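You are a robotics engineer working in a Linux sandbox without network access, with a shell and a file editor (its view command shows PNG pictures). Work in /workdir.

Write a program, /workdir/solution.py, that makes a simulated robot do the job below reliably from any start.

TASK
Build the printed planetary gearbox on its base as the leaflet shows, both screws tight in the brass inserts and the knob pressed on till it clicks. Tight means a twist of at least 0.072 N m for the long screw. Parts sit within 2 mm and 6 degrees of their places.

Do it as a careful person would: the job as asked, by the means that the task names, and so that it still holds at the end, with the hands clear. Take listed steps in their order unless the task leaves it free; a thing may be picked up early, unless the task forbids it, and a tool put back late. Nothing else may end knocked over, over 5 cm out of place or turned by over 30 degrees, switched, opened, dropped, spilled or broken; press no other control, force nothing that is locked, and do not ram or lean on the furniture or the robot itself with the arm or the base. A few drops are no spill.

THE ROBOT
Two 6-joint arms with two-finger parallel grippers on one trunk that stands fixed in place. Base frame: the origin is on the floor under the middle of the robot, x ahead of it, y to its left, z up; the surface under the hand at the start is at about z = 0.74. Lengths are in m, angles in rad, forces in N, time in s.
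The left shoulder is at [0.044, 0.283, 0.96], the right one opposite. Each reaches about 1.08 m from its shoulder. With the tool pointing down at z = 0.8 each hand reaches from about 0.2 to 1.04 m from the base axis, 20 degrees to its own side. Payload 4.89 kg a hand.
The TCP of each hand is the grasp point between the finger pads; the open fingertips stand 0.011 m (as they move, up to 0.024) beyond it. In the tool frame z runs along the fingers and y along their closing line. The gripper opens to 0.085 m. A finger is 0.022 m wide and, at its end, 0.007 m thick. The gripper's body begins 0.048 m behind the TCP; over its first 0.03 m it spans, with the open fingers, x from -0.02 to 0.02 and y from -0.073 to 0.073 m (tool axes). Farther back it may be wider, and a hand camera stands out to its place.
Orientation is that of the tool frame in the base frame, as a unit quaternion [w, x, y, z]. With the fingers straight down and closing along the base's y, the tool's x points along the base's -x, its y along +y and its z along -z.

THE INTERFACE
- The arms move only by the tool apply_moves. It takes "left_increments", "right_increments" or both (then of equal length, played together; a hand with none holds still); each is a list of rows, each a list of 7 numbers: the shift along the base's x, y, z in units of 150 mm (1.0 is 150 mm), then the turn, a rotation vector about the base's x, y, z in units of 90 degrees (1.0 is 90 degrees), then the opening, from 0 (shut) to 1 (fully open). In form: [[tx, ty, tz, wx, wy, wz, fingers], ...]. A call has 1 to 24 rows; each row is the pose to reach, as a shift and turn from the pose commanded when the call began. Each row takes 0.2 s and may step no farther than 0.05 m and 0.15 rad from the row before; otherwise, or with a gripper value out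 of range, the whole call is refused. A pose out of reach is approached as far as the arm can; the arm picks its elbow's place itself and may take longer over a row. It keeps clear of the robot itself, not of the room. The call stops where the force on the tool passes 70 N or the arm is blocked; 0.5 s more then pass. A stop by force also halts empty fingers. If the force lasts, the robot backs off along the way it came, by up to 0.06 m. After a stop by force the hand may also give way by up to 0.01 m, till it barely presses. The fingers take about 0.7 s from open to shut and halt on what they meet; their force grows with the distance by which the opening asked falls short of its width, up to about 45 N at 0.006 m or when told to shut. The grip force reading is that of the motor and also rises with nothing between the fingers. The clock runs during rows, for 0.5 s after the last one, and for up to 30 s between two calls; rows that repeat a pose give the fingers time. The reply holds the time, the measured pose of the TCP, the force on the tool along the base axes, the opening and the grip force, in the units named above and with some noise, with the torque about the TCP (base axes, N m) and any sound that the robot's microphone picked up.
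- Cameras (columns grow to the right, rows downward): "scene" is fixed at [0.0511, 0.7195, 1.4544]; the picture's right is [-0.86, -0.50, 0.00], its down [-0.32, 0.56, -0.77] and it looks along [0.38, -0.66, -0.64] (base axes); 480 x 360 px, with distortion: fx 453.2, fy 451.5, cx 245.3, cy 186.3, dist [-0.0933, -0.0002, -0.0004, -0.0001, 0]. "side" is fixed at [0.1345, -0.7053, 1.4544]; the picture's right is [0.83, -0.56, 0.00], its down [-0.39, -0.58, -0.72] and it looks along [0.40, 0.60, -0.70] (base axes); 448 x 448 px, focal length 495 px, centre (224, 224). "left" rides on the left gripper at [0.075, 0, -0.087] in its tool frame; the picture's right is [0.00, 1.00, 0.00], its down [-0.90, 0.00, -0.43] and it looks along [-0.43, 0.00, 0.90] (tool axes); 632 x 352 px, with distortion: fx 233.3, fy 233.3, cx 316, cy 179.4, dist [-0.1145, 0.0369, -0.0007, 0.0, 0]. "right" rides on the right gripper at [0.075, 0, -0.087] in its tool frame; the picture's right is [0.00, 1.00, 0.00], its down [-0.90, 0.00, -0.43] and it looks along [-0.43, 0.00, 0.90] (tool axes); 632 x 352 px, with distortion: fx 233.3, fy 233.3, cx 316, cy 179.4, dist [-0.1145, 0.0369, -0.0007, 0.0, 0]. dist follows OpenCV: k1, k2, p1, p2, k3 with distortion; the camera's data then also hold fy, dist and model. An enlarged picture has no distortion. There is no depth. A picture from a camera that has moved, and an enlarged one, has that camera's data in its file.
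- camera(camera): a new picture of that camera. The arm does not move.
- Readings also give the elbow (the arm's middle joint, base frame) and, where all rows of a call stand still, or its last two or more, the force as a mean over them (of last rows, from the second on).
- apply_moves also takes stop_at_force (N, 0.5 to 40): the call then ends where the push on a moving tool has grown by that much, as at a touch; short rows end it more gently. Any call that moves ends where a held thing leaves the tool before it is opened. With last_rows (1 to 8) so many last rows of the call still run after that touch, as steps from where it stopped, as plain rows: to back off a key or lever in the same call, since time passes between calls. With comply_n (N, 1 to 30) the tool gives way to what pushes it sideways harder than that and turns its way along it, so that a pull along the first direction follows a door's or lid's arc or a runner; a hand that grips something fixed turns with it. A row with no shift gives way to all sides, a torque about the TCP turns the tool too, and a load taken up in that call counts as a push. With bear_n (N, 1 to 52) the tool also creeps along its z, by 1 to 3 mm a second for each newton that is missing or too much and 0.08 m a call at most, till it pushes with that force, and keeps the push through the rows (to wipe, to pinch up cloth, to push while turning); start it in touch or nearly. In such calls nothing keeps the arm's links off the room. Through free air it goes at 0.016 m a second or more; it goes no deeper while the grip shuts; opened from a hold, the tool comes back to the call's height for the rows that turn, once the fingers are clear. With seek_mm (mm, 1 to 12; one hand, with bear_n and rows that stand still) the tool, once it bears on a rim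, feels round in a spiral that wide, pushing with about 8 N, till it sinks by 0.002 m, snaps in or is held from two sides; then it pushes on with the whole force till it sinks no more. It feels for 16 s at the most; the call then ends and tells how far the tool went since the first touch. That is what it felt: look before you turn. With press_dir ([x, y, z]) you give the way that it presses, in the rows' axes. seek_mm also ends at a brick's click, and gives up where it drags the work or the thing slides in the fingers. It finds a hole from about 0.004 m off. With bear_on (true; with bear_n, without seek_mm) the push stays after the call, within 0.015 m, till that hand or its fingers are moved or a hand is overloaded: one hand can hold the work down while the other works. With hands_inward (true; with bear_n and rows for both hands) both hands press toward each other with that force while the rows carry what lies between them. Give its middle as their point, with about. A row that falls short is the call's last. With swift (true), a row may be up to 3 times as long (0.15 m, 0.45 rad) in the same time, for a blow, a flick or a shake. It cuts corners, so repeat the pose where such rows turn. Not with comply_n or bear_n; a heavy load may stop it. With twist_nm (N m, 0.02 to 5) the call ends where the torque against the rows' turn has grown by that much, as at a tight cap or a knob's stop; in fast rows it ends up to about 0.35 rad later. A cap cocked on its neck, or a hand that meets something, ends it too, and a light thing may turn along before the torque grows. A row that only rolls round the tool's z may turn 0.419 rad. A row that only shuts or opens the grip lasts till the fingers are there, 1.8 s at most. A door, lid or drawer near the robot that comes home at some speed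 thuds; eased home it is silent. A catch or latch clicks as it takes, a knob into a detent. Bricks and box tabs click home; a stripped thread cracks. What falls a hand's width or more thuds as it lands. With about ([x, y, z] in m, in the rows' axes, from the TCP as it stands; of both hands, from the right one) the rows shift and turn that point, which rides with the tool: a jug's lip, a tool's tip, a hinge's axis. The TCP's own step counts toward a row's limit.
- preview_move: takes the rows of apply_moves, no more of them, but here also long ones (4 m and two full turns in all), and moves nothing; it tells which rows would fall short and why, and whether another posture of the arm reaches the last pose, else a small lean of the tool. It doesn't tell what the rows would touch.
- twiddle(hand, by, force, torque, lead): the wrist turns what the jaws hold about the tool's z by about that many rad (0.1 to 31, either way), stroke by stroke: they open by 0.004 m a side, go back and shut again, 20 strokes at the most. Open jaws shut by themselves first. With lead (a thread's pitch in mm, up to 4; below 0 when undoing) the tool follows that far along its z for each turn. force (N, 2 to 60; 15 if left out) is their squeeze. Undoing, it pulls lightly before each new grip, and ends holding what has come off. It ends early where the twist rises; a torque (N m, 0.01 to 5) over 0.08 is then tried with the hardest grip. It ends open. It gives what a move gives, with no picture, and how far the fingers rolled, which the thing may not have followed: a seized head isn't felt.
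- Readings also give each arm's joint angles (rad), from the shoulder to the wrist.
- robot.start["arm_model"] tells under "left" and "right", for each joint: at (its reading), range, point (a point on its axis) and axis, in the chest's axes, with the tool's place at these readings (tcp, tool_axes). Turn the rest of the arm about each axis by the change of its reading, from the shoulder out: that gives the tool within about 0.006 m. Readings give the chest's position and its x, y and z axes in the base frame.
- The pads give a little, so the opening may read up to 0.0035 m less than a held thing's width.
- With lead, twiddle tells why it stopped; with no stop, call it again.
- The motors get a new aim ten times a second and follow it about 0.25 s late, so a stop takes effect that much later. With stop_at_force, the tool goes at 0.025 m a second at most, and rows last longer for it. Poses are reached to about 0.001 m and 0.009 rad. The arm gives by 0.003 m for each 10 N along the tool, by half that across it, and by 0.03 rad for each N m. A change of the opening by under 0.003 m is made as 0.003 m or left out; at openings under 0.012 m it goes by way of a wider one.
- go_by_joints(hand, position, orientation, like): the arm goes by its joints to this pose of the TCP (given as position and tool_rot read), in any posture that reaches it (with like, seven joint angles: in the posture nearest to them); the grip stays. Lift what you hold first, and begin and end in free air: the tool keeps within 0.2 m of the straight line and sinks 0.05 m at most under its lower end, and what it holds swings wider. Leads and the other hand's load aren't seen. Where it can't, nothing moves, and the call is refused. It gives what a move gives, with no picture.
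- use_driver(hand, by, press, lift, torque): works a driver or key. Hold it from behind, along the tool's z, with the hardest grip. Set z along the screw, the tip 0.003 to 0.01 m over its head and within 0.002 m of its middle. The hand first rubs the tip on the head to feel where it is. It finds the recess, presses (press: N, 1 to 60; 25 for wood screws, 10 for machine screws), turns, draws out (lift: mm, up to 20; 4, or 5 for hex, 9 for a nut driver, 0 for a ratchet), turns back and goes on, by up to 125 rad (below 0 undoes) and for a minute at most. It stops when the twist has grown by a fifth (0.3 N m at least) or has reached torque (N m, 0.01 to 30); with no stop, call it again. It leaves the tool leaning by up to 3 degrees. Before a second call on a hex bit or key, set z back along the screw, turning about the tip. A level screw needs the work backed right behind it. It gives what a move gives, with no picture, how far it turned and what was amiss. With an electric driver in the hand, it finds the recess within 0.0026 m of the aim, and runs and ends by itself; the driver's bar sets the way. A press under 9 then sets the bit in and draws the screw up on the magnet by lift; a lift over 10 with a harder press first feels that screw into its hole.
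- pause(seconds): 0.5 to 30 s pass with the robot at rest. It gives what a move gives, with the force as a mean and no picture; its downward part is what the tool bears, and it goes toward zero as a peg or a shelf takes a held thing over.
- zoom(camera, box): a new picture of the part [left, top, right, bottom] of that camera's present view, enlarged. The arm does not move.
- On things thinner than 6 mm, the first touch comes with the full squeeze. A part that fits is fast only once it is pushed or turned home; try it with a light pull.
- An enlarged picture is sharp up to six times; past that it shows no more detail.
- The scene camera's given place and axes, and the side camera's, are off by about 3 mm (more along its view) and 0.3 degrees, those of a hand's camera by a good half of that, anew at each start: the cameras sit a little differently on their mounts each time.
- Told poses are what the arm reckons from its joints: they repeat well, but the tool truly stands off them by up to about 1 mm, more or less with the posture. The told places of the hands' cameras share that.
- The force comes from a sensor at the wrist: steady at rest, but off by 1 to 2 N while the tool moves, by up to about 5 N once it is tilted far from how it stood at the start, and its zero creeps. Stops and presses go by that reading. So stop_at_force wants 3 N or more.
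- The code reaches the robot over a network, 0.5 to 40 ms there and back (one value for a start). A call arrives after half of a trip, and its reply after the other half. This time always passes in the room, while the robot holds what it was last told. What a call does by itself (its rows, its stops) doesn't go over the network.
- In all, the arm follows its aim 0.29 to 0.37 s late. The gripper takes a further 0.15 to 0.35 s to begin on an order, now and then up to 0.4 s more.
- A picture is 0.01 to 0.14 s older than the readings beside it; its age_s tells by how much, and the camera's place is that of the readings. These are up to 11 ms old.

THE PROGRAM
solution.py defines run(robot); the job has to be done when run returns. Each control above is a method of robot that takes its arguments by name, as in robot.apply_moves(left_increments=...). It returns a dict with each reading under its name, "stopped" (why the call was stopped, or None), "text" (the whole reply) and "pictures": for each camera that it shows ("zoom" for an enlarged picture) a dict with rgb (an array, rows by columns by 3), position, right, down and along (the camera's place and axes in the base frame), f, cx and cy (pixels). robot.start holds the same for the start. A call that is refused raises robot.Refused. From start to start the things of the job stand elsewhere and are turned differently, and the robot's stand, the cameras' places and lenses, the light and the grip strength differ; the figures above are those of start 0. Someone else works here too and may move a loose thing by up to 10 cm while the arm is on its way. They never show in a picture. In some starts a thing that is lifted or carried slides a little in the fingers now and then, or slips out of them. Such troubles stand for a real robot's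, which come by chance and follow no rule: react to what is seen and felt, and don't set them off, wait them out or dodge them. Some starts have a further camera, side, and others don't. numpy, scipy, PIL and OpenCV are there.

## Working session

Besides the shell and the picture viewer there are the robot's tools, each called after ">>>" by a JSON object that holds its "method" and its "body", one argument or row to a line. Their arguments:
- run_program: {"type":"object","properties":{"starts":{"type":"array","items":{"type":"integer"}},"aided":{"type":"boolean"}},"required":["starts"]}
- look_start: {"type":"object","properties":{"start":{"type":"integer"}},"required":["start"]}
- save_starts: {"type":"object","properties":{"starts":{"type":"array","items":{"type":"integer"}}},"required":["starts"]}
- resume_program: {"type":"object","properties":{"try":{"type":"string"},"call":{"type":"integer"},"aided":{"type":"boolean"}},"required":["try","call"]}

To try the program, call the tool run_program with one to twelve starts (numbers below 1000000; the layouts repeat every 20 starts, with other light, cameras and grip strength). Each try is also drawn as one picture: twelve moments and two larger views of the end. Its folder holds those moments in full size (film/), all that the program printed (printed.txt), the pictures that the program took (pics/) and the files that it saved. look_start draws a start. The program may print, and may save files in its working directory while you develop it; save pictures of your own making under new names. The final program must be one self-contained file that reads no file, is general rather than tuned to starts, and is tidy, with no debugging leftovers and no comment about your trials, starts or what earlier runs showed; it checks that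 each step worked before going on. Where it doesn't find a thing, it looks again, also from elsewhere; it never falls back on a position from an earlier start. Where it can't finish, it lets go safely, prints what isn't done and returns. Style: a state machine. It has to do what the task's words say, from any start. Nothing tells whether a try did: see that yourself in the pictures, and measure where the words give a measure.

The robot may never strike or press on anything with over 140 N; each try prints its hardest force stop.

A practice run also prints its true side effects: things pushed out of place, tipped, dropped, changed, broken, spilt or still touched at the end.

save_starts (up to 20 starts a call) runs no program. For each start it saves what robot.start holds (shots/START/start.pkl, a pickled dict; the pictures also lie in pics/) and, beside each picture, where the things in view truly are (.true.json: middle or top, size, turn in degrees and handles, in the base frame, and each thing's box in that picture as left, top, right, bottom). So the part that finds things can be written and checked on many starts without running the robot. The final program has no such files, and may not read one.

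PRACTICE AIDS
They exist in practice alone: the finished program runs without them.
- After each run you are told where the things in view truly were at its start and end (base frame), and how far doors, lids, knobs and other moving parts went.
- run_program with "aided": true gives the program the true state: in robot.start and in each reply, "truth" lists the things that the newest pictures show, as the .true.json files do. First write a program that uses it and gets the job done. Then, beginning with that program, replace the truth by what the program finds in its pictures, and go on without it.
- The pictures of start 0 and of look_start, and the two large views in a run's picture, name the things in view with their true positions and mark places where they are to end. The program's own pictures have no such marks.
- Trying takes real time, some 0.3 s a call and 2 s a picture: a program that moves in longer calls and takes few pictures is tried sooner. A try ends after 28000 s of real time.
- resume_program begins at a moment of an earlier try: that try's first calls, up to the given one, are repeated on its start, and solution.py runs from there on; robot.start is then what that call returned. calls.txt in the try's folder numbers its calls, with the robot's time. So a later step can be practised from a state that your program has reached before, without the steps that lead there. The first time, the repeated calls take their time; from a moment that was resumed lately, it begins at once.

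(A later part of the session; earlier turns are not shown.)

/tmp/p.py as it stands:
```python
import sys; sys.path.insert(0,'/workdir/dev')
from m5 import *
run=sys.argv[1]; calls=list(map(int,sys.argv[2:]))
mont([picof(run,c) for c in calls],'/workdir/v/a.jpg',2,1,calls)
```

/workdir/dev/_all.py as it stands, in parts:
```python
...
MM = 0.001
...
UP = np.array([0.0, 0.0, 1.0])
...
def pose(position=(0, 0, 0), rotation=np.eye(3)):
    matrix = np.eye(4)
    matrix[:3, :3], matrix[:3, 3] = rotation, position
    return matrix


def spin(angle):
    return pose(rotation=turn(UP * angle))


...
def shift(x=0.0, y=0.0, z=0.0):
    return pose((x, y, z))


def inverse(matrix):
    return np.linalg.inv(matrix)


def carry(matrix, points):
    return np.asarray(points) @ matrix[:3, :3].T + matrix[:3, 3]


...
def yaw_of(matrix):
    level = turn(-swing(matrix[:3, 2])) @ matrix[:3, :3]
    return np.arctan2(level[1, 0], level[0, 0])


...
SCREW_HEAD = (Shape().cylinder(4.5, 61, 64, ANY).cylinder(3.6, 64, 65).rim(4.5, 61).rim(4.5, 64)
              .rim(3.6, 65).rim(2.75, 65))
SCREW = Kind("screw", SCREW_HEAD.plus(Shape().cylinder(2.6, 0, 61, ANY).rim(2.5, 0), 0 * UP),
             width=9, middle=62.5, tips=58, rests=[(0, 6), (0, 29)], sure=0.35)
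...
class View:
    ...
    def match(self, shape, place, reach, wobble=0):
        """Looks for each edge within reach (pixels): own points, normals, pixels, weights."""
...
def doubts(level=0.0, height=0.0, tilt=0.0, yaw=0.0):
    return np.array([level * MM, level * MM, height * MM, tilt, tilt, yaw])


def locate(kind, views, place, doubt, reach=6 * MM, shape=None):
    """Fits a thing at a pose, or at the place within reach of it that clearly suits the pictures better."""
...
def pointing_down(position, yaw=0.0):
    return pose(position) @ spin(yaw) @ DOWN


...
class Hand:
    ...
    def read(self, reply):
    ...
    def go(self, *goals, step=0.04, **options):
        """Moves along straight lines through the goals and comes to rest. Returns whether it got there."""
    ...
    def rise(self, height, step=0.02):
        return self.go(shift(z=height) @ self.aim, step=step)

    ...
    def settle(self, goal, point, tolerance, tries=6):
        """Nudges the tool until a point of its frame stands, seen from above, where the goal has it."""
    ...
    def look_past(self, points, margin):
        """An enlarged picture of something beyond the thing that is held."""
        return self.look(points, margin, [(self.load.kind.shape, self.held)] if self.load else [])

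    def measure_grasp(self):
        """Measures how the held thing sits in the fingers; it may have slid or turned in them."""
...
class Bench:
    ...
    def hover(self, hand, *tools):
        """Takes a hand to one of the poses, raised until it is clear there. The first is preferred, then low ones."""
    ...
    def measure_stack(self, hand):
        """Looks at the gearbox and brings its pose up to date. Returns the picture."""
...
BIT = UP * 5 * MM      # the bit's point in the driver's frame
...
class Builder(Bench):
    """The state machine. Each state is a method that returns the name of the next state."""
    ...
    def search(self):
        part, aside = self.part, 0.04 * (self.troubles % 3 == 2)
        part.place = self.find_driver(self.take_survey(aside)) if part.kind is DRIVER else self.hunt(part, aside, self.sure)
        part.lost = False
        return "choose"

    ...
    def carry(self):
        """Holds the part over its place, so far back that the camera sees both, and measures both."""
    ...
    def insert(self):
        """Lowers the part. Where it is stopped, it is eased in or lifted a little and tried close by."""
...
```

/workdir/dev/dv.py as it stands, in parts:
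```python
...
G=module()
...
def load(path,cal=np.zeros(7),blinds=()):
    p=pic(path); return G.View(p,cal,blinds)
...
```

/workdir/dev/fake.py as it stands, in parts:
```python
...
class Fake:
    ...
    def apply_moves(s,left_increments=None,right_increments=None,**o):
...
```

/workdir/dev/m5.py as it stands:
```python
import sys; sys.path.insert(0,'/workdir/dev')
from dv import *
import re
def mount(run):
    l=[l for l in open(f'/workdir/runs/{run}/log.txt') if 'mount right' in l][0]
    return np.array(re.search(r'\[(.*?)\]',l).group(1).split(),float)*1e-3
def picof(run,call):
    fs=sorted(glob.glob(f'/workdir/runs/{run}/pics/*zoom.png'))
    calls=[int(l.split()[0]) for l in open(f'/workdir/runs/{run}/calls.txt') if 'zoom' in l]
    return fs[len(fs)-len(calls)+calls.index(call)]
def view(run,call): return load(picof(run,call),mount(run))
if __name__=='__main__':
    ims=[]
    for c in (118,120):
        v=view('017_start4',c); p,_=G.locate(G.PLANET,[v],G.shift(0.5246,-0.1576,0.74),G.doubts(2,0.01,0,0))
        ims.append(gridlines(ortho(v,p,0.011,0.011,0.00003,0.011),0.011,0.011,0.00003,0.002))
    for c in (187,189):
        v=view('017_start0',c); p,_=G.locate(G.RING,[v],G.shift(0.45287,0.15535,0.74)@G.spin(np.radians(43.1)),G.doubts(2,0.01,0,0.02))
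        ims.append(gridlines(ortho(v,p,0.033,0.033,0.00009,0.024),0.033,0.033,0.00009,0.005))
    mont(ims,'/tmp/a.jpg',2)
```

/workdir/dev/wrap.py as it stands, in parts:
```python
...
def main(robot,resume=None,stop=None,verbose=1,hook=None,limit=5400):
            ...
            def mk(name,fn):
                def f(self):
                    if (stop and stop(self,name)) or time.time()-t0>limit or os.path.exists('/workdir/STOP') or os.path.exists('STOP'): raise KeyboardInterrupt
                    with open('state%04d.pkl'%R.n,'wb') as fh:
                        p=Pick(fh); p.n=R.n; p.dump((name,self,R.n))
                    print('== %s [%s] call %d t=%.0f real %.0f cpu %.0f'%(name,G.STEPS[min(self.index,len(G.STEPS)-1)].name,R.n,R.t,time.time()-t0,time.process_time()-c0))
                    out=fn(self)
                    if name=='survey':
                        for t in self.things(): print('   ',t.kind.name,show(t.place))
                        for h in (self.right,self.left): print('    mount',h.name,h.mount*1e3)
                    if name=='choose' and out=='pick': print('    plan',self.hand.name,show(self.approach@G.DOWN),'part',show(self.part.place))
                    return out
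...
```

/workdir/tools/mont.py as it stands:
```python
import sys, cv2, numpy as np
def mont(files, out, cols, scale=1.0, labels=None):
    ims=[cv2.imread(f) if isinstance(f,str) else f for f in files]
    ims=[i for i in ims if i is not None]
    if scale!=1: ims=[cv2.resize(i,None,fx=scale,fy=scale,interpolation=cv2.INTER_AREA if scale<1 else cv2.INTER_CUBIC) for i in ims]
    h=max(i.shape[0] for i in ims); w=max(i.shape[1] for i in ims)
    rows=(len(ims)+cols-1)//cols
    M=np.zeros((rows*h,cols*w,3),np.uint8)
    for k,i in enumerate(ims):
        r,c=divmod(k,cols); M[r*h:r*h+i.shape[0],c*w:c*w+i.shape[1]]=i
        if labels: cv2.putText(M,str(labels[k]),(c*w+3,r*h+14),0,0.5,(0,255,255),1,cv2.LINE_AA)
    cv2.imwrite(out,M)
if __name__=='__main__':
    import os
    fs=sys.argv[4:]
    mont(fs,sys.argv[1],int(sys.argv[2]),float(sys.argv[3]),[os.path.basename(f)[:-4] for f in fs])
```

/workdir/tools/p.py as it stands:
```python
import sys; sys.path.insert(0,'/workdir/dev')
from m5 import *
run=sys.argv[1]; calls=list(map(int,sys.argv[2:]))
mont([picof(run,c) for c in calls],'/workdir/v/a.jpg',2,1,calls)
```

```bash
cd /workdir; awk '/== steady/ {p=1} /== choose \[the knob/ {p=0} p' runs/030_start112/log.txt | cut -c1-230; grep -n use_driver runs/030_start112/calls.txt | cut -c1-300
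```

```text
== steady [the screws tightened and the driver back in its block] call 439 t=817 real 1981 cpu 100
    measure_stack  #443 [ 555.91 -148.38  740.00] yaw  173.4 tilt  0.0 share 0.47  moved  0.59 -0.10  0.00
      go<steady            #444 l [ 505.79 -111.53  785.20] yaw  -60.2 tilt 42.9 err   0.1   0.1  -0.0 F  -2.0   0.7  -0.2 w 0.0 
      go<steady            #445 l [ 506.09 -111.23  775.00] yaw  -60.2 tilt 42.9 err   0.4   0.4   4.8 F  -1.7   0.8   0.8 w 0.0 STOP
      bear<steady          #446 l [ 505.79 -110.93  774.70] yaw  -60.4 tilt 43.8 err   0.1   0.7  -0.3 F  -4.8   2.0  19.1 w 0.0 
== drive [the screws tightened and the driver back in its block] call 446 t=838 real 2068 cpu 100
    grasp          #449 [ 575.71 -174.55  859.56] yaw   89.8 tilt  0.4 share 0.57  in tool  0.02 -0.01 -0.01 
    measure_stack  #450 [ 554.28 -146.81  740.00] yaw  169.5 tilt  0.0 share 0.40  moved -1.63  1.58 -0.00
    drive          #451 [ 574.46 -172.64  769.01] yaw -153.0 tilt  0.0 share 0.65  moved  2.16  0.40  0.01
      go<drive             #452 r [ 574.40 -171.92 1034.17] yaw   90.1 tilt  1.2 err  -0.0   0.2   0.8 F  -0.2  -0.1  -2.5 w 41.8 
      settle<drive         #453 r [ 574.50 -171.32 1033.07] yaw   90.1 tilt  1.2 err  -0.2  -0.0   0.3 F  -0.5  -0.1  -2.4 w 41.8 
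      settle<drive         #454 r [ 574.70 -170.82 1033.17] yaw   90.1 tilt  1.2 err  -0.3   0.1   0.3 F   0.0   0.0  -2.2 w 41.8 
the screws tightened and the driver back in its block: the controller broke the call off; the robot may have moved
== recover [the screws tightened and the driver back in its block] call 454 t=848 real 2776 cpu 102
      go<rise              #457 r [ 574.40 -168.92 1024.37] yaw   90.2 tilt  1.6 err   0.0   0.0   0.0 F  -1.7   0.0  -2.8 w 41.8 
      go<stop_steadying    #459 l [ 488.79  -81.33  870.30] yaw  -60.4 tilt 43.8 err   0.4  -0.4  -0.6 F  -2.3   0.2  -1.1 w 0.0 
      go<park              #461 l [ 349.89  679.77 1149.60] yaw   -0.0 tilt  0.3 err  -0.1  -0.2  -0.4 F  -0.1   1.1   0.1 w 0.0 
== carry [the screws tightened and the driver back in its block] call 461 t=887 real 2993 cpu 102
== steady [the screws tightened and the driver back in its block] call 461 t=887 real 2993 cpu 102
    measure_stack  #465 [ 556.18 -148.55  740.00] yaw  173.3 tilt  0.0 share 0.42  moved  1.90 -1.74  0.00
      go<steady            #466 l [ 502.51 -136.21  785.07] yaw  -55.9 tilt 42.6 err  -0.3  -0.4  -0.2 F  -2.0   0.6  -0.3 w 0.0 
      go<steady            #467 l [ 502.81 -136.31  775.67] yaw  -55.9 tilt 42.7 err   0.0  -0.5   5.4 F  -1.9   0.1   0.6 w 0.0 STOP
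      bear<steady          #468 l [ 502.51 -136.11  775.37] yaw  -56.0 tilt 43.5 err  -0.3  -0.3  -0.3 F  -4.5   2.2  18.7 w 0.0 
== drive [the screws tightened and the driver back in its block] call 468 t=908 real 3090 cpu 103
    grasp          #471 [ 575.44 -173.48  858.77] yaw   89.7 tilt  0.0 share 0.70  in tool  0.04  0.01  0.04 
    measure_stack  #472 [ 554.79 -148.22  740.00] yaw  173.0 tilt  0.0 share 0.39  moved -1.39  0.32  0.00
    drive          #473 [ 574.41 -173.32  769.01] yaw -149.5 tilt  0.0 share 0.59  moved  0.05 -0.01  0.01
      go<drive             #474 r [ 574.23 -172.52 1032.85] yaw   89.8 tilt  0.7 err  -0.2   0.3  -0.5 F  -0.8  -0.2  -2.9 w 41.8 
the screws tightened and the driver back in its block: the controller broke the call off; the robot may have moved
== recover [the screws tightened and the driver back in its block] call 474 t=914 real 3772 cpu 104
      go<rise              #477 r [ 575.33 -170.62 1023.75] yaw   89.8 tilt  1.1 err   0.0   0.0   0.1 F  -0.3   0.2  -3.3 w 41.8 
      go<stop_steadying    #479 l [ 483.21 -107.61  871.07] yaw  -56.0 tilt 43.5 err  -0.0  -0.1  -0.6 F  -1.8   0.3  -0.9 w 0.0 
      go<park              #481 l [ 350.01  680.09 1149.57] yaw   -0.0 tilt  0.3 err   0.0   0.1  -0.4 F  -0.2   1.1   0.0 w 0.0 
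== carry [the screws tightened and the driver back in its block] call 481 t=951 real 3994 cpu 104
== steady [the screws tightened and the driver back in its block] call 481 t=951 real 3994 cpu 104
    measure_stack  #485 [ 556.06 -148.37  740.00] yaw  173.4 tilt  0.0 share 0.40  moved  1.27 -0.15  0.00
      go<steady            #486 l [ 503.68 -112.81  784.76] yaw  -44.5 tilt 42.9 err  -0.5   0.1  -0.5 F  -1.9  -0.1  -0.1 w 0.0 
      go<steady            #487 l [ 504.38 -113.61  775.46] yaw  -44.5 tilt 42.9 err   0.2  -0.7   5.2 F  -2.0  -0.1   0.5 w 0.0 STOP
      bear<steady          #488 l [ 504.08 -113.41  775.26] yaw  -44.6 tilt 43.7 err  -0.1  -0.5  -0.2 F  -3.6   1.9  18.8 w 0.0 
== drive [the screws tightened and the driver back in its block] call 488 t=971 real 4106 cpu 105
    grasp          #491 [ 575.17 -172.99  859.02] yaw   90.0 tilt  0.2 share 0.73  in tool  0.02 -0.04  0.03 
    measure_stack  #492 [ 554.75 -147.85  740.00] yaw  173.3 tilt  0.0 share 0.41  moved -1.31  0.52  0.00
    drive          #493 [ 574.35 -173.22  768.99] yaw -149.2 tilt  0.0 share 0.61  moved -0.13 -0.41 -0.01
      go<drive             #494 r [ 573.24 -171.83 1032.78] yaw   90.2 tilt  0.9 err  -1.0   0.9  -0.6 F   0.2  -0.4  -3.1 w 41.8 
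the screws tightened and the driver back in its block: the controller broke the call off; the robot may have moved
== recover [the screws tightened and the driver back in its block] call 494 t=978 real 4810 cpu 106
      go<rise              #497 r [ 573.74 -169.93 1023.48] yaw   90.2 tilt  1.3 err   0.0   0.0   0.0 F  -0.8   0.1  -2.5 w 41.8 
      go<stop_steadying    #499 l [ 479.18  -88.91  870.66] yaw  -44.6 tilt 43.9 err  -0.2   0.2  -0.7 F  -1.7  -0.3  -1.1 w 0.0 
      go<park              #501 l [ 350.48  680.19 1149.56] yaw   -0.0 tilt  0.3 err   0.5   0.2  -0.4 F  -0.0   1.0  -0.3 w 0.0 
== carry [the screws tightened and the driver back in its block] call 501 t=1014 real 4974 cpu 106
== steady [the screws tightened and the driver back in its block] call 501 t=1014 real 4974 cpu 106
    measure_stack  #505 [ 555.94 -148.41  740.00] yaw  173.3 tilt  0.0 share 0.64  moved  1.19 -0.57  0.00
      go<steady            #506 l [ 508.27 -110.34  784.98] yaw  -75.1 tilt 42.9 err   0.4   0.3  -0.3 F  -2.0   1.1  -0.5 w 0.0 
      go<steady            #507 l [ 508.57 -110.44  775.38] yaw  -75.1 tilt 42.9 err   0.7   0.2   5.1 F  -2.1   0.8   0.6 w 0.0 STOP
      bear<steady          #508 l [ 508.37 -110.14  775.08] yaw  -75.0 tilt 43.7 err   0.5   0.5  -0.3 F  -5.0   2.4  19.3 w 0.0 
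== drive [the screws tightened and the driver back in its block] call 508 t=1035 real 5042 cpu 107
    grasp          #511 [ 577.55 -173.09  859.03] yaw   89.2 tilt  0.5 share 0.45  in tool -0.07 -0.14  0.03 
    measure_stack  #512 [ 554.95 -148.06  740.00] yaw  173.0 tilt  0.0 share 0.70  moved -0.99  0.35  0.00
    drive          #513 [ 574.55 -173.33  769.01] yaw -149.5 tilt  0.0 share 0.61  moved -0.01 -0.21  0.01
      go<drive             #514 r [ 573.95 -173.40 1032.89] yaw   90.3 tilt  1.0 err  -0.4  -0.5  -0.5 F  -0.3  -0.2  -2.7 w 41.8 
      settle<drive         #515 r [ 573.85 -173.10 1032.99] yaw   90.3 tilt  1.0 err  -0.5  -0.8  -0.7 F  -0.5   0.2  -2.5 w 41.8 
      settle<drive         #516 r [ 573.95 -172.80 1033.39] yaw   90.3 tilt  1.0 err  -0.4  -0.9  -0.6 F  -0.3   0.5  -3.1 w 41.8 
      #517 use_driver: heard: click | turned: 0.0 | stopped: the twist has grown
      go<rise              #518 r [ 575.05 -171.60 1052.39] yaw   91.3 tilt  0.9 err   0.2  -0.7   0.7 F  -0.1  -0.2  -3.5 w 41.8 
== carry [the screws tightened and the driver back in its block] call 518 t=1072 real 5611 cpu 111
== drive [the screws tightened and the driver back in its block] call 518 t=1072 real 5611 cpu 111
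    grasp          #521 [ 534.66 -124.34  859.46] yaw   89.9 tilt  0.4 share 0.72  in tool  0.02 -0.09  0.03 
    measure_stack  #522 [ 554.92 -148.15  740.00] yaw  173.5 tilt  0.0 share 0.59  moved -0.03 -0.09  0.00
    drive          #523 [ 535.12 -122.97  769.01] yaw -156.5 tilt  0.0 share 0.57  moved -0.01  0.27  0.01
      go<drive             #524 r [ 535.32 -122.93 1034.53] yaw   89.4 tilt  0.4 err   0.3  -0.5   1.1 F  -0.2  -0.0  -3.1 w 41.8 
      settle<drive         #525 r [ 534.32 -122.53 1033.33] yaw   89.4 tilt  0.4 err  -0.2  -0.1   0.8 F  -0.4  -0.3  -3.1 w 41.8 
      #526 use_driver: heard: click | turned: 0.0 | stopped: the twist has grown
      go<rise              #527 r [ 534.82 -123.33 1052.03] yaw   90.6 tilt  0.3 err  -0.2  -0.2   1.2 F  -0.6  -0.2  -2.6 w 41.8 
      go<stop_steadying    #529 l [ 499.77  -77.54  867.38] yaw  -75.1 tilt 42.9 err   0.5  -0.7  -3.9 F  -2.0   1.1  -1.1 w 0.0 
      go<park              #531 l [ 349.17  680.16 1150.38] yaw    0.1 tilt  0.1 err  -0.8   0.2   0.4 F  -0.2   1.4  -0.1 w 0.0 
== carry [the screws tightened and the driver back in its block] call 531 t=1121 real 6071 cpu 112
    grasp          #534 [ 602.52 -419.51  849.96] yaw   94.4 tilt  0.0 share 0.75  in tool  0.01 -0.10  0.01 
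    measure_block  #535 [ 605.49 -451.17  740.00] yaw   94.2 tilt  0.0 share 0.63  moved  0.11  0.25 -0.00
== insert [the screws tightened and the driver back in its block] call 535 t=1123 real 6078 cpu 113
      go<insert            #536 r [ 605.48 -451.47 1049.11] yaw   94.4 tilt  0.6 err   0.1  -0.8   0.7 F  -0.2  -0.5  -3.0 w 41.8 
      go<insert            #537 r [ 605.98 -450.97 1007.11] yaw   94.4 tilt  0.6 err   0.6  -0.3   0.8 F   0.0   0.3  -2.5 w 41.8 
      settle<insert        #538 r [ 605.08 -450.87 1006.61] yaw   94.4 tilt  0.6 err   0.3  -0.4   0.8 F  -0.2  -0.2  -2.8 w 41.8 
      go<insert            #540 r [ 605.28 -450.87  940.41] yaw   94.4 tilt  0.6 err   0.5  -0.4   6.1 F   0.1  -0.2  -1.5 w 41.8 STOP
== release [the screws tightened and the driver back in its block] call 540 t=1140 real 6106 cpu 113
      set_fingers<let_go   #541 r [ 605.28 -450.87  940.51] yaw   94.4 tilt  0.6 err   0.5  -0.4   0.1 F   0.1  -0.2   0.4 w 47.1 
      go<rise              #542 r [ 605.18 -450.87  970.61] yaw   94.4 tilt  0.6 err   0.4  -0.4   0.2 F  -0.5  -0.7  -0.3 w 47.1 
== check [the screws tightened and the driver back in its block] call 542 t=1144 real 6110 cpu 113
      go<rise              #543 r [ 604.98 -450.87 1000.41] yaw   94.4 tilt  0.6 err   0.2  -0.4   0.0 F  -0.0  -0.9  -0.1 w 47.1 
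    check          #544 [ 605.47 -451.12  741.57] yaw   94.3 tilt  1.0 share 0.94  moved -0.02  0.05  1.57
== check_screws [the screws tightened and the driver back in its block] call 544 t=1145 real 6113 cpu 113
    measure_stack  #547 [ 554.75 -148.08  740.00] yaw  173.6 tilt  0.0 share 0.67  moved -0.16  0.07  0.00
    measure_stack  #552 [ 554.77 -148.17  740.00] yaw  173.2 tilt  0.0 share 0.64  moved  0.02 -0.09  0.00
    <genexpr>      #554 [ 574.14 -173.09  769.14] yaw -149.3 tilt  0.0 share 0.23  moved -0.30  0.10  0.14
    <genexpr>      #554 [ 574.45 -172.78  765.19] yaw -149.3 tilt  0.0 share 0.60  moved  0.00  0.41  0.19
    <genexpr>      #554 [ 534.93 -122.98  768.43] yaw -156.8 tilt  0.0 share 0.40  moved -0.17  0.18 -0.57
    <genexpr>      #554 [ 534.96 -122.97  765.20] yaw -156.8 tilt  0.0 share 0.65  moved -0.15  0.19  0.20
517:517 1069.6 s use_driver
526:526 1104.0 s use_driver
```

```bash
cd /workdir; python3 tools/p.py 030_start114 387 460 476 488; for r in runs/029_start* runs/030_start* runs/028_start*; do echo -n "$(basename $r): "; awk '/^== drive/ {s=$(NF-2); t=$(NF-4); sub("t=","",t); d=1; next} /^==/ && d {u=$(NF-4); sub("t=","",u); printf "%d s/%d sim  ", $(NF-2)-s, u-t; d=0}' $r/log.txt; echo; done; sed -n 448,462p runs/030_start112/calls.txt
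```

```text
029_start100: 534 s/39 sim  323 s/49 sim  
029_start101: 649 s/34 sim  277 s/45 sim  
029_start102: 517 s/39 sim  228 s/47 sim  
029_start103: 512 s/33 sim  311 s/46 sim  
029_start104: 480 s/36 sim  292 s/50 sim  
029_start105: 502 s/36 sim  260 s/45 sim  
029_start106: 520 s/37 sim  253 s/47 sim  
029_start107: 552 s/36 sim  345 s/51 sim  
030_start108: 527 s/33 sim  268 s/43 sim  
030_start109: 575 s/38 sim  305 s/48 sim  
030_start110: 584 s/40 sim  304 s/50 sim  
030_start111: 630 s/34 sim  327 s/52 sim  
030_start112: 708 s/10 sim  682 s/6 sim  704 s/7 sim  569 s/37 sim  460 s/49 sim  
030_start113: 548 s/35 sim  299 s/47 sim  
030_start114: 539 s/37 sim  306 s/44 sim  
030_start115: 627 s/39 sim  276 s/49 sim  
028_start80: 
028_start81: 
028_start82: 
028_start83: 
028_start84: 
028_start85: 
028_start86: 
028_start87: 
448 841.6 s zoom
449 841.7 s zoom
450 842.0 s zoom
451 842.2 s zoom
452 844.8 s apply_moves
453 846.3 s apply_moves
454 847.8 s apply_moves
455 870.2 s pause
456 871.2 s pause
457 872.5 s apply_moves
458 876.5 s apply_moves
459 880.0 s apply_moves
460 885.5 s apply_moves
461 887.1 s apply_moves
462 889.2 s apply_moves
```

View /workdir/v/a.jpg

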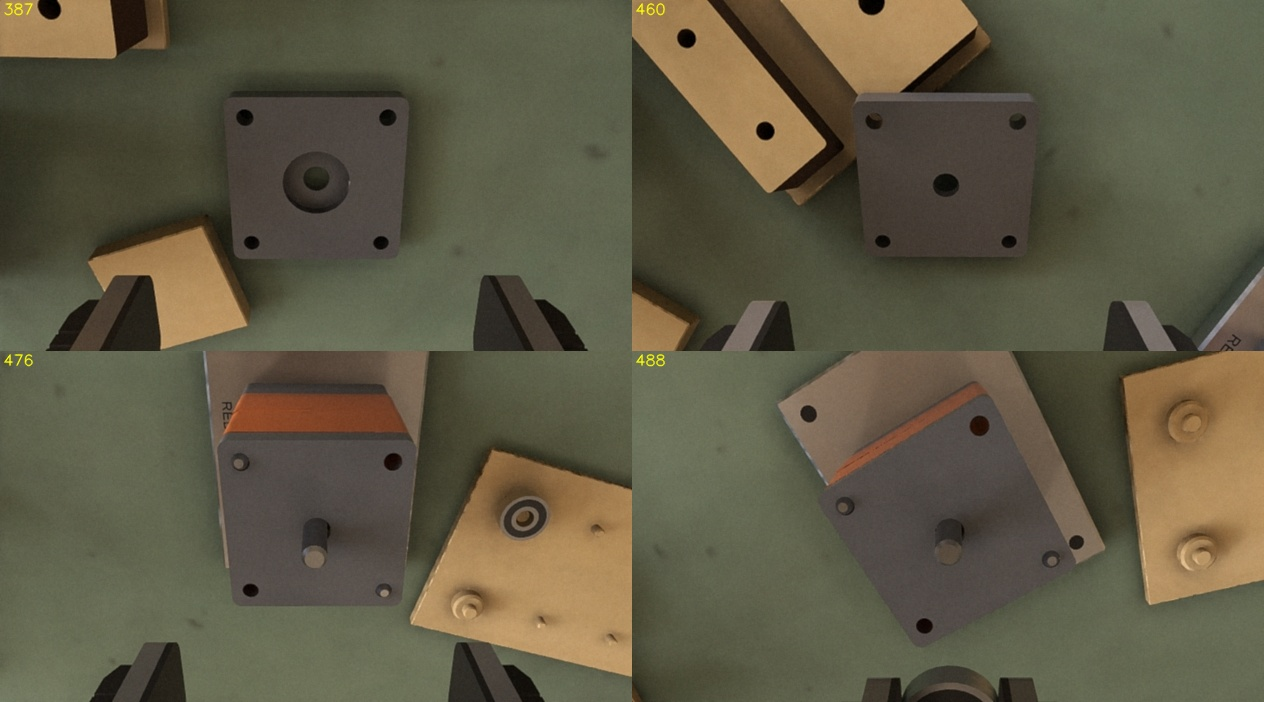

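```bash
cd /workdir; for r in runs/0[12]*_start* runs/030*; do [ -f $r/log.txt ] || continue; grep -q use_driver $r/calls.txt 2>/dev/null || continue; echo -n "$(basename $r): "; awk '/use_driver/ {printf "%.1f ", $2-p} {p=$2}' $r/calls.txt; echo -n " | "; awk '/^== drive/ {s=$(NF-2); t=$(NF-4); sub("t=","",t); d=1; next} /^==/ && d {u=$(NF-4); sub("t=","",u); printf "%d s/%d sim  ", $(NF-2)-s, u-t; d=0}' $r/log.txt; echo; done
```

```text
020_start0: 29.4 26.3  | 
022_start44: 28.0  | 624 s/40 sim  60 s/3 sim  54 s/3 sim  
022_start45: 25.9 26.5  | 522 s/39 sim  247 s/43 sim  
023_start69: 22.4 23.4  | 711 s/10 sim  454 s/35 sim  230 s/48 sim  
023_start70: 22.9 26.6  | 573 s/34 sim  312 s/50 sim  
023_start72: 24.7 23.6  | 575 s/36 sim  379 s/47 sim  
023_start73: 22.7 26.3  | 712 s/10 sim  572 s/36 sim  335 s/50 sim  
023_start75: 22.3 22.0  | 620 s/33 sim  398 s/45 sim  
023_start76: 1.2 24.6 20.2 24.6  | 636 s/22 sim  673 s/46 sim  552 s/36 sim  237 s/50 sim  
023_start78: 23.6 23.6  | 586 s/35 sim  352 s/50 sim  
023_start79: 22.8 27.6  | 754 s/16 sim  42 s/6 sim  38 s/7 sim  229 s/37 sim  245 s/51 sim  
029_start100: 26.2 27.1  | 534 s/39 sim  323 s/49 sim  
029_start101: 23.9 23.9  | 649 s/34 sim  277 s/45 sim  
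029_start102: 25.7 23.9  | 517 s/39 sim  228 s/47 sim  
029_start103: 21.6 25.8  | 512 s/33 sim  311 s/46 sim  
029_start104: 24.7 26.5  | 480 s/36 sim  292 s/50 sim  
029_start105: 24.4 23.3  | 502 s/36 sim  260 s/45 sim  
029_start106: 24.5 22.8  | 520 s/37 sim  253 s/47 sim  
029_start107: 23.3 26.6  | 552 s/36 sim  345 s/51 sim  
030_start108: 23.4 22.0  | 527 s/33 sim  268 s/43 sim  
030_start109: 28.0 24.4  | 575 s/38 sim  305 s/48 sim  
030_start110: 22.5 27.2  | 584 s/40 sim  304 s/50 sim  
030_start111: 22.4 28.2  | 630 s/34 sim  327 s/52 sim  
030_start112: 21.6 25.9  | 708 s/10 sim  682 s/6 sim  704 s/7 sim  569 s/37 sim  460 s/49 sim  
030_start113: 24.0 24.0  | 548 s/35 sim  299 s/47 sim  
030_start114: 23.1 21.7  | 539 s/37 sim  306 s/44 sim  
030_start115: 26.7 24.1  | 627 s/39 sim  276 s/49 sim  
```

```bash
cd /workdir; cat dev/exp19.py | head -90; ls runs/020_start0 runs/020_start20; grep -n -i "driver\|twiddle\|heard" runs/020_start0/log.txt runs/020_start20/log.txt | cut -c1-220 | head -50
```

```text
import sys, os, json, re; sys.path.insert(0,'/workdir/dev')
from dv import G, np, show
from gearbox import *
import wrap as W
START=int(os.getcwd().split('start')[-1])
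def reachmap(robot):
    B=G.Builder(robot); out=[]
    B.right.go(shift(z=1.12-B.right.aim[2,3])@B.right.aim); B.park(B.left)
    first=True
    for hand in (B.right,B.left):
        B.use(hand); s=hand.side
        hand.go(pointing_down((0.45,0.25*s,1.12)))
        def prev(poses):
            rows=[[*((p[:3,3]-hand.aim[:3,3])/0.15),*(turn_vector(p@inverse(hand.aim))/(np.pi/2)),1] for p in poses]
            r=robot.preview_move(**{hand.name+'_increments':np.array(rows).tolist()}); return r
        for z in ((0.77,0.87,1.0,1.12) if s<0 else (0.87,)):
            for x in (0.15,0.2,0.25,0.3,0.35,0.42,0.5,0.6):
                ps=[pointing_down((x,s*(0.7-0.05*k),z)) for k in range(24)]
                r=prev(ps)
                if first: print({k:v for k,v in r.items() if k!='text'}); first=False
                out.append(dict(hand=hand.name,poses=[p.tolist() for p in ps],text=r['text']))
        if s<0:
          for x,y in ((0.3,-0.1),(0.45,0.0),(0.45,-0.25),(0.3,0.1)):
            for yaw in (0,0.8,1.57,-0.8,-1.57,2.5):
              for sign in (1,-1):
                ps=[pose((x,y,0.77))@spin(yaw)@pose(rotation=turn([0,sign*k*0.1,0]))@DOWN for k in range(14)]
                r=prev(ps); out.append(dict(hand=hand.name,poses=[p.tolist() for p in ps],text=r['text']))
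    json.dump(out,open('reach.json','w'))
def torque(B,n=4):
    v=[B.robot.pause(seconds=0.5)[B.hand.name+'_torque'][2] for _ in range(n)]
    return np.round(v,3)
def roll(B,angle,lead=0.8e-3,**o):
    hand=B.hand; n=int(np.ceil(abs(angle)/0.4)); a0=hand.aim
    ps=[shift(z=lead*angle*k/n/2/np.pi)@a0@spin(-angle*k/n) for k in range(1,n+1)]
    rows=[[*((p[:3,3]-a0[:3,3])/0.15),*(-a0[:3,2]*angle*k/n/(np.pi/2)),hand.opening/FULL_WIDTH] for k,p in enumerate(ps,1)]
    r=B.robot.apply_moves(**{hand.name+'_increments':np.array(rows+rows[-1:]).tolist()},**o); hand.read(r)
    hand.aim=ps[-1] if not r['stopped'] else hand.tool
    print('   roll',round(angle,2),show(hand.tool@DOWN),hand.force,r[hand.name+'_torque'],'w',hand.width,r[hand.name+'_finger_force'],r['stopped'],'t',r['t'])
    return r['stopped']
def over_screw(B):
    hand=B.hand
    screw=[t for t in B.built if t.kind is SCREW][INSERTS.index(B.step.spot)]
    hand.opening=0.017
    view=B.look_down(screw.top,0,0.06)
    hand.go(pointing_down(screw.top+UP*0.07,0))
    view2=hand.look(screw.top,0.06)
    place,share=G.locate(SCREW,[view,view2],screw.place,doubts(1,5,0.01,0),2*MM,Shape().cylinder(4.5,61,64,ANY).rim(4.5,64).rim(3.6,65))
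    return screw,place
def strokes(B):
    hand=B.hand; screw,place=over_screw(B)
    tool=pointing_down((*place[:2,3],0.8305+tip_length(0.009)),0)
    hand.go(shift(z=0.008)@tool); hand.settle(shift(z=0.008)@tool,UP*0.024,0.3*MM)
    hand.go(shift(z=-0.008)@hand.aim,step=2*MM,stop_at_force=5)
    roll(B,2.0,0); print('zero',torque(B))
    for k in range(14):
        hand.set_fingers(0)
        stop=roll(B,-3.6,twist_nm=0.05)
        if stop: break
        hand.set_fingers(0.016)
        back=3.6
        roll(B,back,0)
        if hand.tool[2,3]-tip_length(0.009)<0.8268: hand.go(shift(z=0.0005)@hand.aim)
    print('held',torque(B))
    hand.set_fingers(0.016); print('zero',torque(B))
    hand.go(pointing_down(hand.aim[:3,3],0.8)); print('zero',torque(B))
    hand.set_fingers(0); print('gripped',torque(B))
    for k in range(10): roll(B,-0.07,0); print(torque(B,3))
    for k in range(3): roll(B,-0.3,0); print(torque(B,3))
    hand.set_fingers(0.016); print('zero',torque(B))
    hand.set_fingers(0); print('gripped',torque(B))
    for k in range(8): roll(B,0.05,0); print(torque(B,3))
    hand.set_fingers(0.016); print('zero',torque(B))
    r=B.robot.twiddle(hand=hand.name,by=6,force=30,torque=0.2,lead=0.8); hand.read(r); hand.aim=hand.tool
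    hand.opening=0.02; hand.go(shift(z=0.06)@hand.aim,step=0.02); hand.look(screw.top,0.06)
def driver(B):
    hand=B.hand; screw,place=over_screw(B)
    B.part=B.fixtures[DRIVER]; _,h,B.approach=B.best_grasp(B.part,[hand]); print(show(B.approach@DOWN))
    G.Builder.pick(B); home=hand.tool@B.grasp
    hand.go(shift(z=0.05)@hand.aim); held=hand.tool@B.grasp
    hand.look(carry(held,UP*0.04),0.08); hand.look(carry(held,UP*0.2),0.12); hand.look(B.fixtures[BLOCK].top,0.12)
    goal=shift(*place[:2,3],0.86)@spin(yaw_of(held))@inverse(B.grasp)
    hand.go(shift(z=goal[2,3]-hand.aim[2,3]+0.02)@hand.aim,shift(z=0.02)@goal,goal,step=0.025)
    hand.look(screw.top,0.06)
    hand.go(shift(z=-0.09)@hand.aim,step=2.5*MM,stop_at_force=4)
    print('touch',show(hand.tool@B.grasp)); hand.go(shift(z=0.006)@hand.tool); hand.look(screw.top,0.06)
    for k in range(2):
        r=B.robot.use_driver(hand=hand.name,by=60,press=10,lift=4,torque=0.15); hand.read(r); hand.aim=hand.tool
        print(r['text']); hand.look(screw.top,0.06)
    hand.go(shift(z=0.05)@hand.aim); hand.look(screw.top,0.06)
    top=home@inverse(B.grasp)
runs/020_start0:
calls.txt
film
film.png
fits0.jpg
fits1.jpg
log.txt
pics
printed.txt
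room100.pkl
room19.pkl
solution.py
state0000.pkl
state0019.pkl
state0029.pkl
state0040.pkl
state0043.pkl
state0047.pkl
state0050.pkl
state0051.pkl
state0063.pkl
state0066.pkl
state0070.pkl
state0073.pkl
state0074.pkl
state0080.pkl
state0100.pkl
state0112.pkl
state0115.pkl
state0118.pkl
state0121.pkl
state0122.pkl
state0133.pkl
state0136.pkl
state0141.pkl
state0144.pkl
state0145.pkl
state0156.pkl
state0159.pkl
state0163.pkl
state0166.pkl
state0167.pkl
state0180.pkl
state0183.pkl
state0189.pkl
state0192.pkl
state0193.pkl
state0204.pkl
state0207.pkl
state0216.pkl
state0219.pkl
state0220.pkl
state0381.pkl
state0385.pkl
state0414.pkl

runs/020_start20:
calls.txt
film
film.png
fits0.jpg
fits1.jpg
log.txt
pics
printed.txt
room19.pkl
solution.py
state0000.pkl
state0019.pkl
state0029.pkl
state0039.pkl
state0042.pkl
state0047.pkl
state0050.pkl
state0051.pkl
state0063.pkl
state0066.pkl
state0074.pkl
state0077.pkl
state0078.pkl
state0088.pkl
state0091.pkl
state0094.pkl
state0097.pkl
state0098.pkl
state0108.pkl
state0111.pkl
state0115.pkl
state0118.pkl
state0119.pkl
state0129.pkl
state0132.pkl
state0139.pkl
state0142.pkl
state0143.pkl
state0153.pkl
state0156.pkl
state0164.pkl
state0167.pkl
state0168.pkl
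state0180.pkl
state0183.pkl
state0188.pkl
state0191.pkl
state0192.pkl
state0350.pkl
state0522.pkl
runs/020_start0/log.txt:16:    driver [ 527.44 -368.40  741.32] yaw   -2.1 tilt  0.0
runs/020_start0/log.txt:334:      #379 twiddle: fingers rolled: 6.004 | strokes: 4
runs/020_start0/log.txt:354:      #405 use_driver: turned: 0.0 | stopped: the bit climbs out: the screw is home, or wants a harder push
runs/020_start0/log.txt:376:      #407 use_driver: turned: 0.0 | stopped: the bit has left its recess
runs/020_start20/log.txt:16:    driver [ 525.72 -367.60  739.10] yaw   88.3 tilt  0.0
runs/020_start20/log.txt:311:      #348 twiddle: fingers rolled: 6.004 | strokes: 4
runs/020_start20/log.txt:417:      #520 twiddle: fingers rolled: 1.693 | strokes: 4 | stopped: it turns too hard, or the strokes slip, at about 0.09 N m
```

```bash
cd /workdir; grep -rl "resume=" dev/*.py dev/snap/*.txt tools 2>/dev/null | head; ls runs | grep -v "^0[0-9][0-9]_start[0-9]*$" | head; python3 - <<'EOF'
import json,glob
for f in glob.glob('/workdir/shots/0/pics/*.true.json')[:4]+glob.glob('/workdir/shots/0/*.true.json')[:4]:
    d=json.load(open(f))
    for t in (d if isinstance(d,list) else d.get('things',d)):
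        s=json.dumps(t)
        if 'river' in s or 'screw' in s: print(s[:600])
    break
EOF
```

```text
dev/fake.py
dev/wrap.py
```

```bash
cd /workdir; cat > dev/exp31.py <<'EOF'
import sys, os, time; sys.path.insert(0,'/workdir/dev')
from dv import G, np, show
from gearbox import *
import wrap as W
def say(B,tag,r=None,t=[time.time()]):
    h=B.right; now=time.time()
    print('   >>',tag,'bit',np.round(carry(h.held,BIT)*1e3,2),'F',np.round(h.force,1),'heard',repr(h.heard),'t',B.robot.t,'real %.0f'%(now-t[0]), '' if r is None else np.round(r['right_torque'],3)); t[0]=now; h.heard=''
def approach(self):
    hand, screw = self.right, self.slack_screws[0]
    bearing = spin(yaw_of(pointing_down((0, 0, 0), np.pi / 2) @ hand.grasp)) @ pose(-BIT)
    self.hover(hand, pose(screw.top + UP * 0.03) @ bearing @ inverse(hand.grasp))
    hand.measure_grasp()
    self.measure_stack(hand)
    found = G.locate(SCREW, [hand.look_past(screw.top, 0.025)], screw.place, doubts(1, 0.3), 2 * MM, SCREW_HEAD)
    head = carry(found.place, UP * SCREW.height) if found.share > SCREW.sure else screw.top
    above = pose(head + UP * 5 * MM) @ bearing @ inverse(hand.grasp)
    hand.go(shift(z=0.02) @ above, above, step=5 * MM, stop_at_force=6)
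    hand.settle(above, carry(hand.grasp, BIT), 0.4 * MM)
    print('head',head*1e3); say(self,'above')
    return hand,screw,head,above
def raw(B,rows,**o):
    h=B.right
    r=B.robot.apply_moves(right_increments=[[0,0,0,0,0,0,0]]*rows,**o); h.read(r); h.aim=h.tool; say(B,str(o),r); return r
def drive1(B):
    hand,screw,head,above=approach(B)
    hand.go(shift(z=-0.012)@hand.aim,step=1.5*MM,stop_at_force=4); say(B,'touch'); hand.look_past(head,0.015)
    for f in (6,10,14,14,14,20,20):
        raw(B,8,bear_n=f,press_dir=[0,0,-1])
    hand.look_past(head,0.015)
    hand.rise(0.03,0.005); say(B,'up'); hand.look_past(head,0.015)
    raise KeyboardInterrupt
def main(robot,state,drive):
    G.Builder.drive=globals()[drive]
    W.main(robot,resume=state)
EOF
cat > solution.py <<'EOF'
import sys, os; sys.path.insert(0,'/workdir/dev'); os.environ['SRC']='/workdir/dev/snap/030'
import exp31
def run(robot): exp31.main(robot,'/workdir/runs/030_start112/state0446.pkl','drive1')
EOF
ls runs/030_start112/state04[3-5]*; sed -n 1,30p dev/dv.py
```

```text
runs/030_start112/state0439.pkl
runs/030_start112/state0446.pkl
runs/030_start112/state0454.pkl
"""dev helpers: load source pieces, saved pictures, overlays"""
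import sys, json, glob, os, pickle, types
import numpy as np, cv2
np.set_printoptions(precision=4,suppress=True,linewidth=200)
sys.path.insert(0,'/workdir/tools')
from mont import mont
def source(): return ''.join(open(f).read() for f in sorted(glob.glob(os.environ.get('SRC','/workdir/src')+'/*.py')))
def module():
    m=types.ModuleType('gearbox'); sys.modules['gearbox']=m
    open('/workdir/dev/_all.py','w').write(source()) if os.access('/workdir/dev',os.W_OK) and os.getcwd().startswith('/workdir') and 'runs' not in os.getcwd() else None
    exec(compile(source(),'/workdir/dev/_all.py','exec'),m.__dict__); return m
G=module()
calR=np.array([0.579,-1.584,0.988,-0.098,0.470,2.677,-0.245])*1e-3
calL=np.array([0.556,-1.687,1.339,-0.184,-0.639,0.894,3.38])*1e-3
def pic(path):
    d=json.load(open(path[:-4]+'.json')); d['rgb']=cv2.imread(path)[:,:,::-1].copy(); return d
def load(path,cal=np.zeros(7),blinds=()):
    p=pic(path); return G.View(p,cal,blinds)
def overlay(view,shape,place,crop=None,k=2,im=None):
    im=cv2.resize(view.rgb[:,:,::-1],None,fx=k,fy=k,interpolation=cv2.INTER_CUBIC) if im is None else im
    pts,n,px,w=view.match(shape,place,1.8)
    uv=view.project(G.carry(place,pts)); e=np.abs(((uv-px)*n).sum(1))
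    al=min(1.5,max(0.6,0.15e-3*view.scale(place[:3,3])))
    for p,ok in zip(uv,(w>0.4)&(e<al)):
        cv2.circle(im,tuple((((p+.5)*k-.5)*16).astype(int)),16,(0,255,0) if ok else (255,0,255),-1,cv2.LINE_AA,4)
    if crop and len(uv):
        c=((uv.min(0)+uv.max(0))/2*k).astype(int); h=int(max((uv.max(0)-uv.min(0)).max()*k*0.62,30))
        im=cv2.resize(cv2.getRectSubPix(im,(2*h,2*h),tuple(map(float,c))),(crop,crop),interpolation=cv2.INTER_AREA)
    elif crop: im=np.zeros((crop,crop,3),np.uint8)
    return im
```

```bash
cd /workdir; grep -l "== set_down \[the cover" runs/*/log.txt; grep -h "== set_down" runs/02[4-9]*/log.txt runs/030*/log.txt | cut -d']' -f1 | sort | uniq -c; python3 - <<'EOF'
import glob,re,collections,numpy as np
D=collections.defaultdict(list); P=collections.defaultdict(list)
for f in glob.glob('/workdir/runs/029*/log.txt')+glob.glob('/workdir/runs/030*/log.txt'):
    step=None; first=False
    for l in open(f):
        m=re.match(r'== (\w+) \[(.*?)\]',l)
        if m: state,step=m.groups(); first=True; key=re.sub(r'\d| of stage','',step); continue
        if l.startswith('    check ') and first:
            first=False; v=list(map(float,l.split('moved')[1].split())); D[key].append((*v,float(re.search(r'share (\S+)',l).group(1))))
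        if 'bear<press' in l: P[key].append(float(re.search(r'\[ *\S+ +\S+ +(\S+)\]',l).group(1)))
for k,v in D.items():
    v=np.array(v); lat=np.hypot(v[:,0],v[:,1]); d3=np.linalg.norm(v[:,:3],axis=1)
    print('%-28s n=%3d lat med %.2f max %.2f | dz med %.2f min %.2f max %.2f | 3d>1.2: %d | share min %.2f med %.2f'%(k[:28],len(v),np.median(lat),lat.max(),np.median(v[:,2]),v[:,2].min(),v[:,2].max(),(d3>1.2).sum(),v[:,3].min(),np.median(v[:,3])))
for k,v in P.items(): print(k,np.sort(v))
EOF
```

```text
      2 == set_down [planet 2 of stage 2
      2 == set_down [planet 3 of stage 2
the bearing in the base      n= 16 lat med 0.17 max 0.38 | dz med 0.25 min -0.08 max 0.44 | 3d>1.2: 0 | share min 0.99 med 1.00
the output carrier           n= 16 lat med 0.41 max 0.49 | dz med 0.12 min -0.43 max 0.59 | 3d>1.2: 0 | share min 0.66 med 0.80
planet                       n= 96 lat med 0.24 max 1.63 | dz med 0.34 min -1.30 max 1.54 | 3d>1.2: 11 | share min 0.68 med 0.85
dowel                        n= 32 lat med 0.25 max 0.52 | dz med 0.12 min -0.76 max 0.67 | 3d>1.2: 0 | share min 0.59 med 0.71
the lower ring               n= 16 lat med 0.43 max 0.62 | dz med -0.10 min -0.40 max 0.08 | 3d>1.2: 0 | share min 0.80 med 0.93
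the middle carrier           n= 16 lat med 0.22 max 0.47 | dz med 0.20 min -0.28 max 1.09 | 3d>1.2: 0 | share min 0.66 med 0.79
the upper ring               n= 16 lat med 0.38 max 1.13 | dz med -0.16 min -0.48 max 0.27 | 3d>1.2: 0 | share min 0.75 med 0.87
the sun gear                 n= 16 lat med 0.28 max 1.14 | dz med -0.40 min -1.72 max 1.24 | 3d>1.2: 4 | share min 0.51 med 0.70
the cover                    n= 16 lat med 0.37 max 0.79 | dz med -0.22 min -0.36 max 0.29 | 3d>1.2: 0 | share min 0.59 med 0.89
the bearing in the cover     n= 20 lat med 0.36 max 2.04 | dz med 0.42 min -0.11 max 2.77 | 3d>1.2: 8 | share min 0.63 med 0.98
screw                        n= 32 lat med 0.37 max 2.00 | dz med 0.21 min -0.88 max 0.86 | 3d>1.2: 2 | share min 0.39 med 0.65
the screws tightened and the n= 17 lat med 0.76 max 1.38 | dz med 1.35 min 0.87 max 1.83 | 3d>1.2: 16 | share min 0.85 med 0.94
the knob                     n= 16 lat med 0.47 max 1.22 | dz med 0.70 min 0.16 max 1.63 | 3d>1.2: 4 | share min 0.47 med 0.52
the bearing in the base [796.89 796.98 797.18 797.28 797.32 797.37 797.39 797.44 797.7  797.72
 797.76 797.89 797.93 798.31 798.52 800.34]
the bearing in the cover [852.38 852.47 852.76 853.08 853.09 853.16 853.31 853.44 853.71 853.76
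 853.83 854.5  856.16 856.3  856.92 857.01 857.02 857.1  857.34 857.41]
the knob [876.91 877.62 878.69 878.7  878.75 878.81 878.85 878.89 878.99 879.
 879.   879.08 879.2  879.2  879.22 879.23 879.27 879.45 879.51 879.51
 879.57 879.62 879.75 879.87]
```

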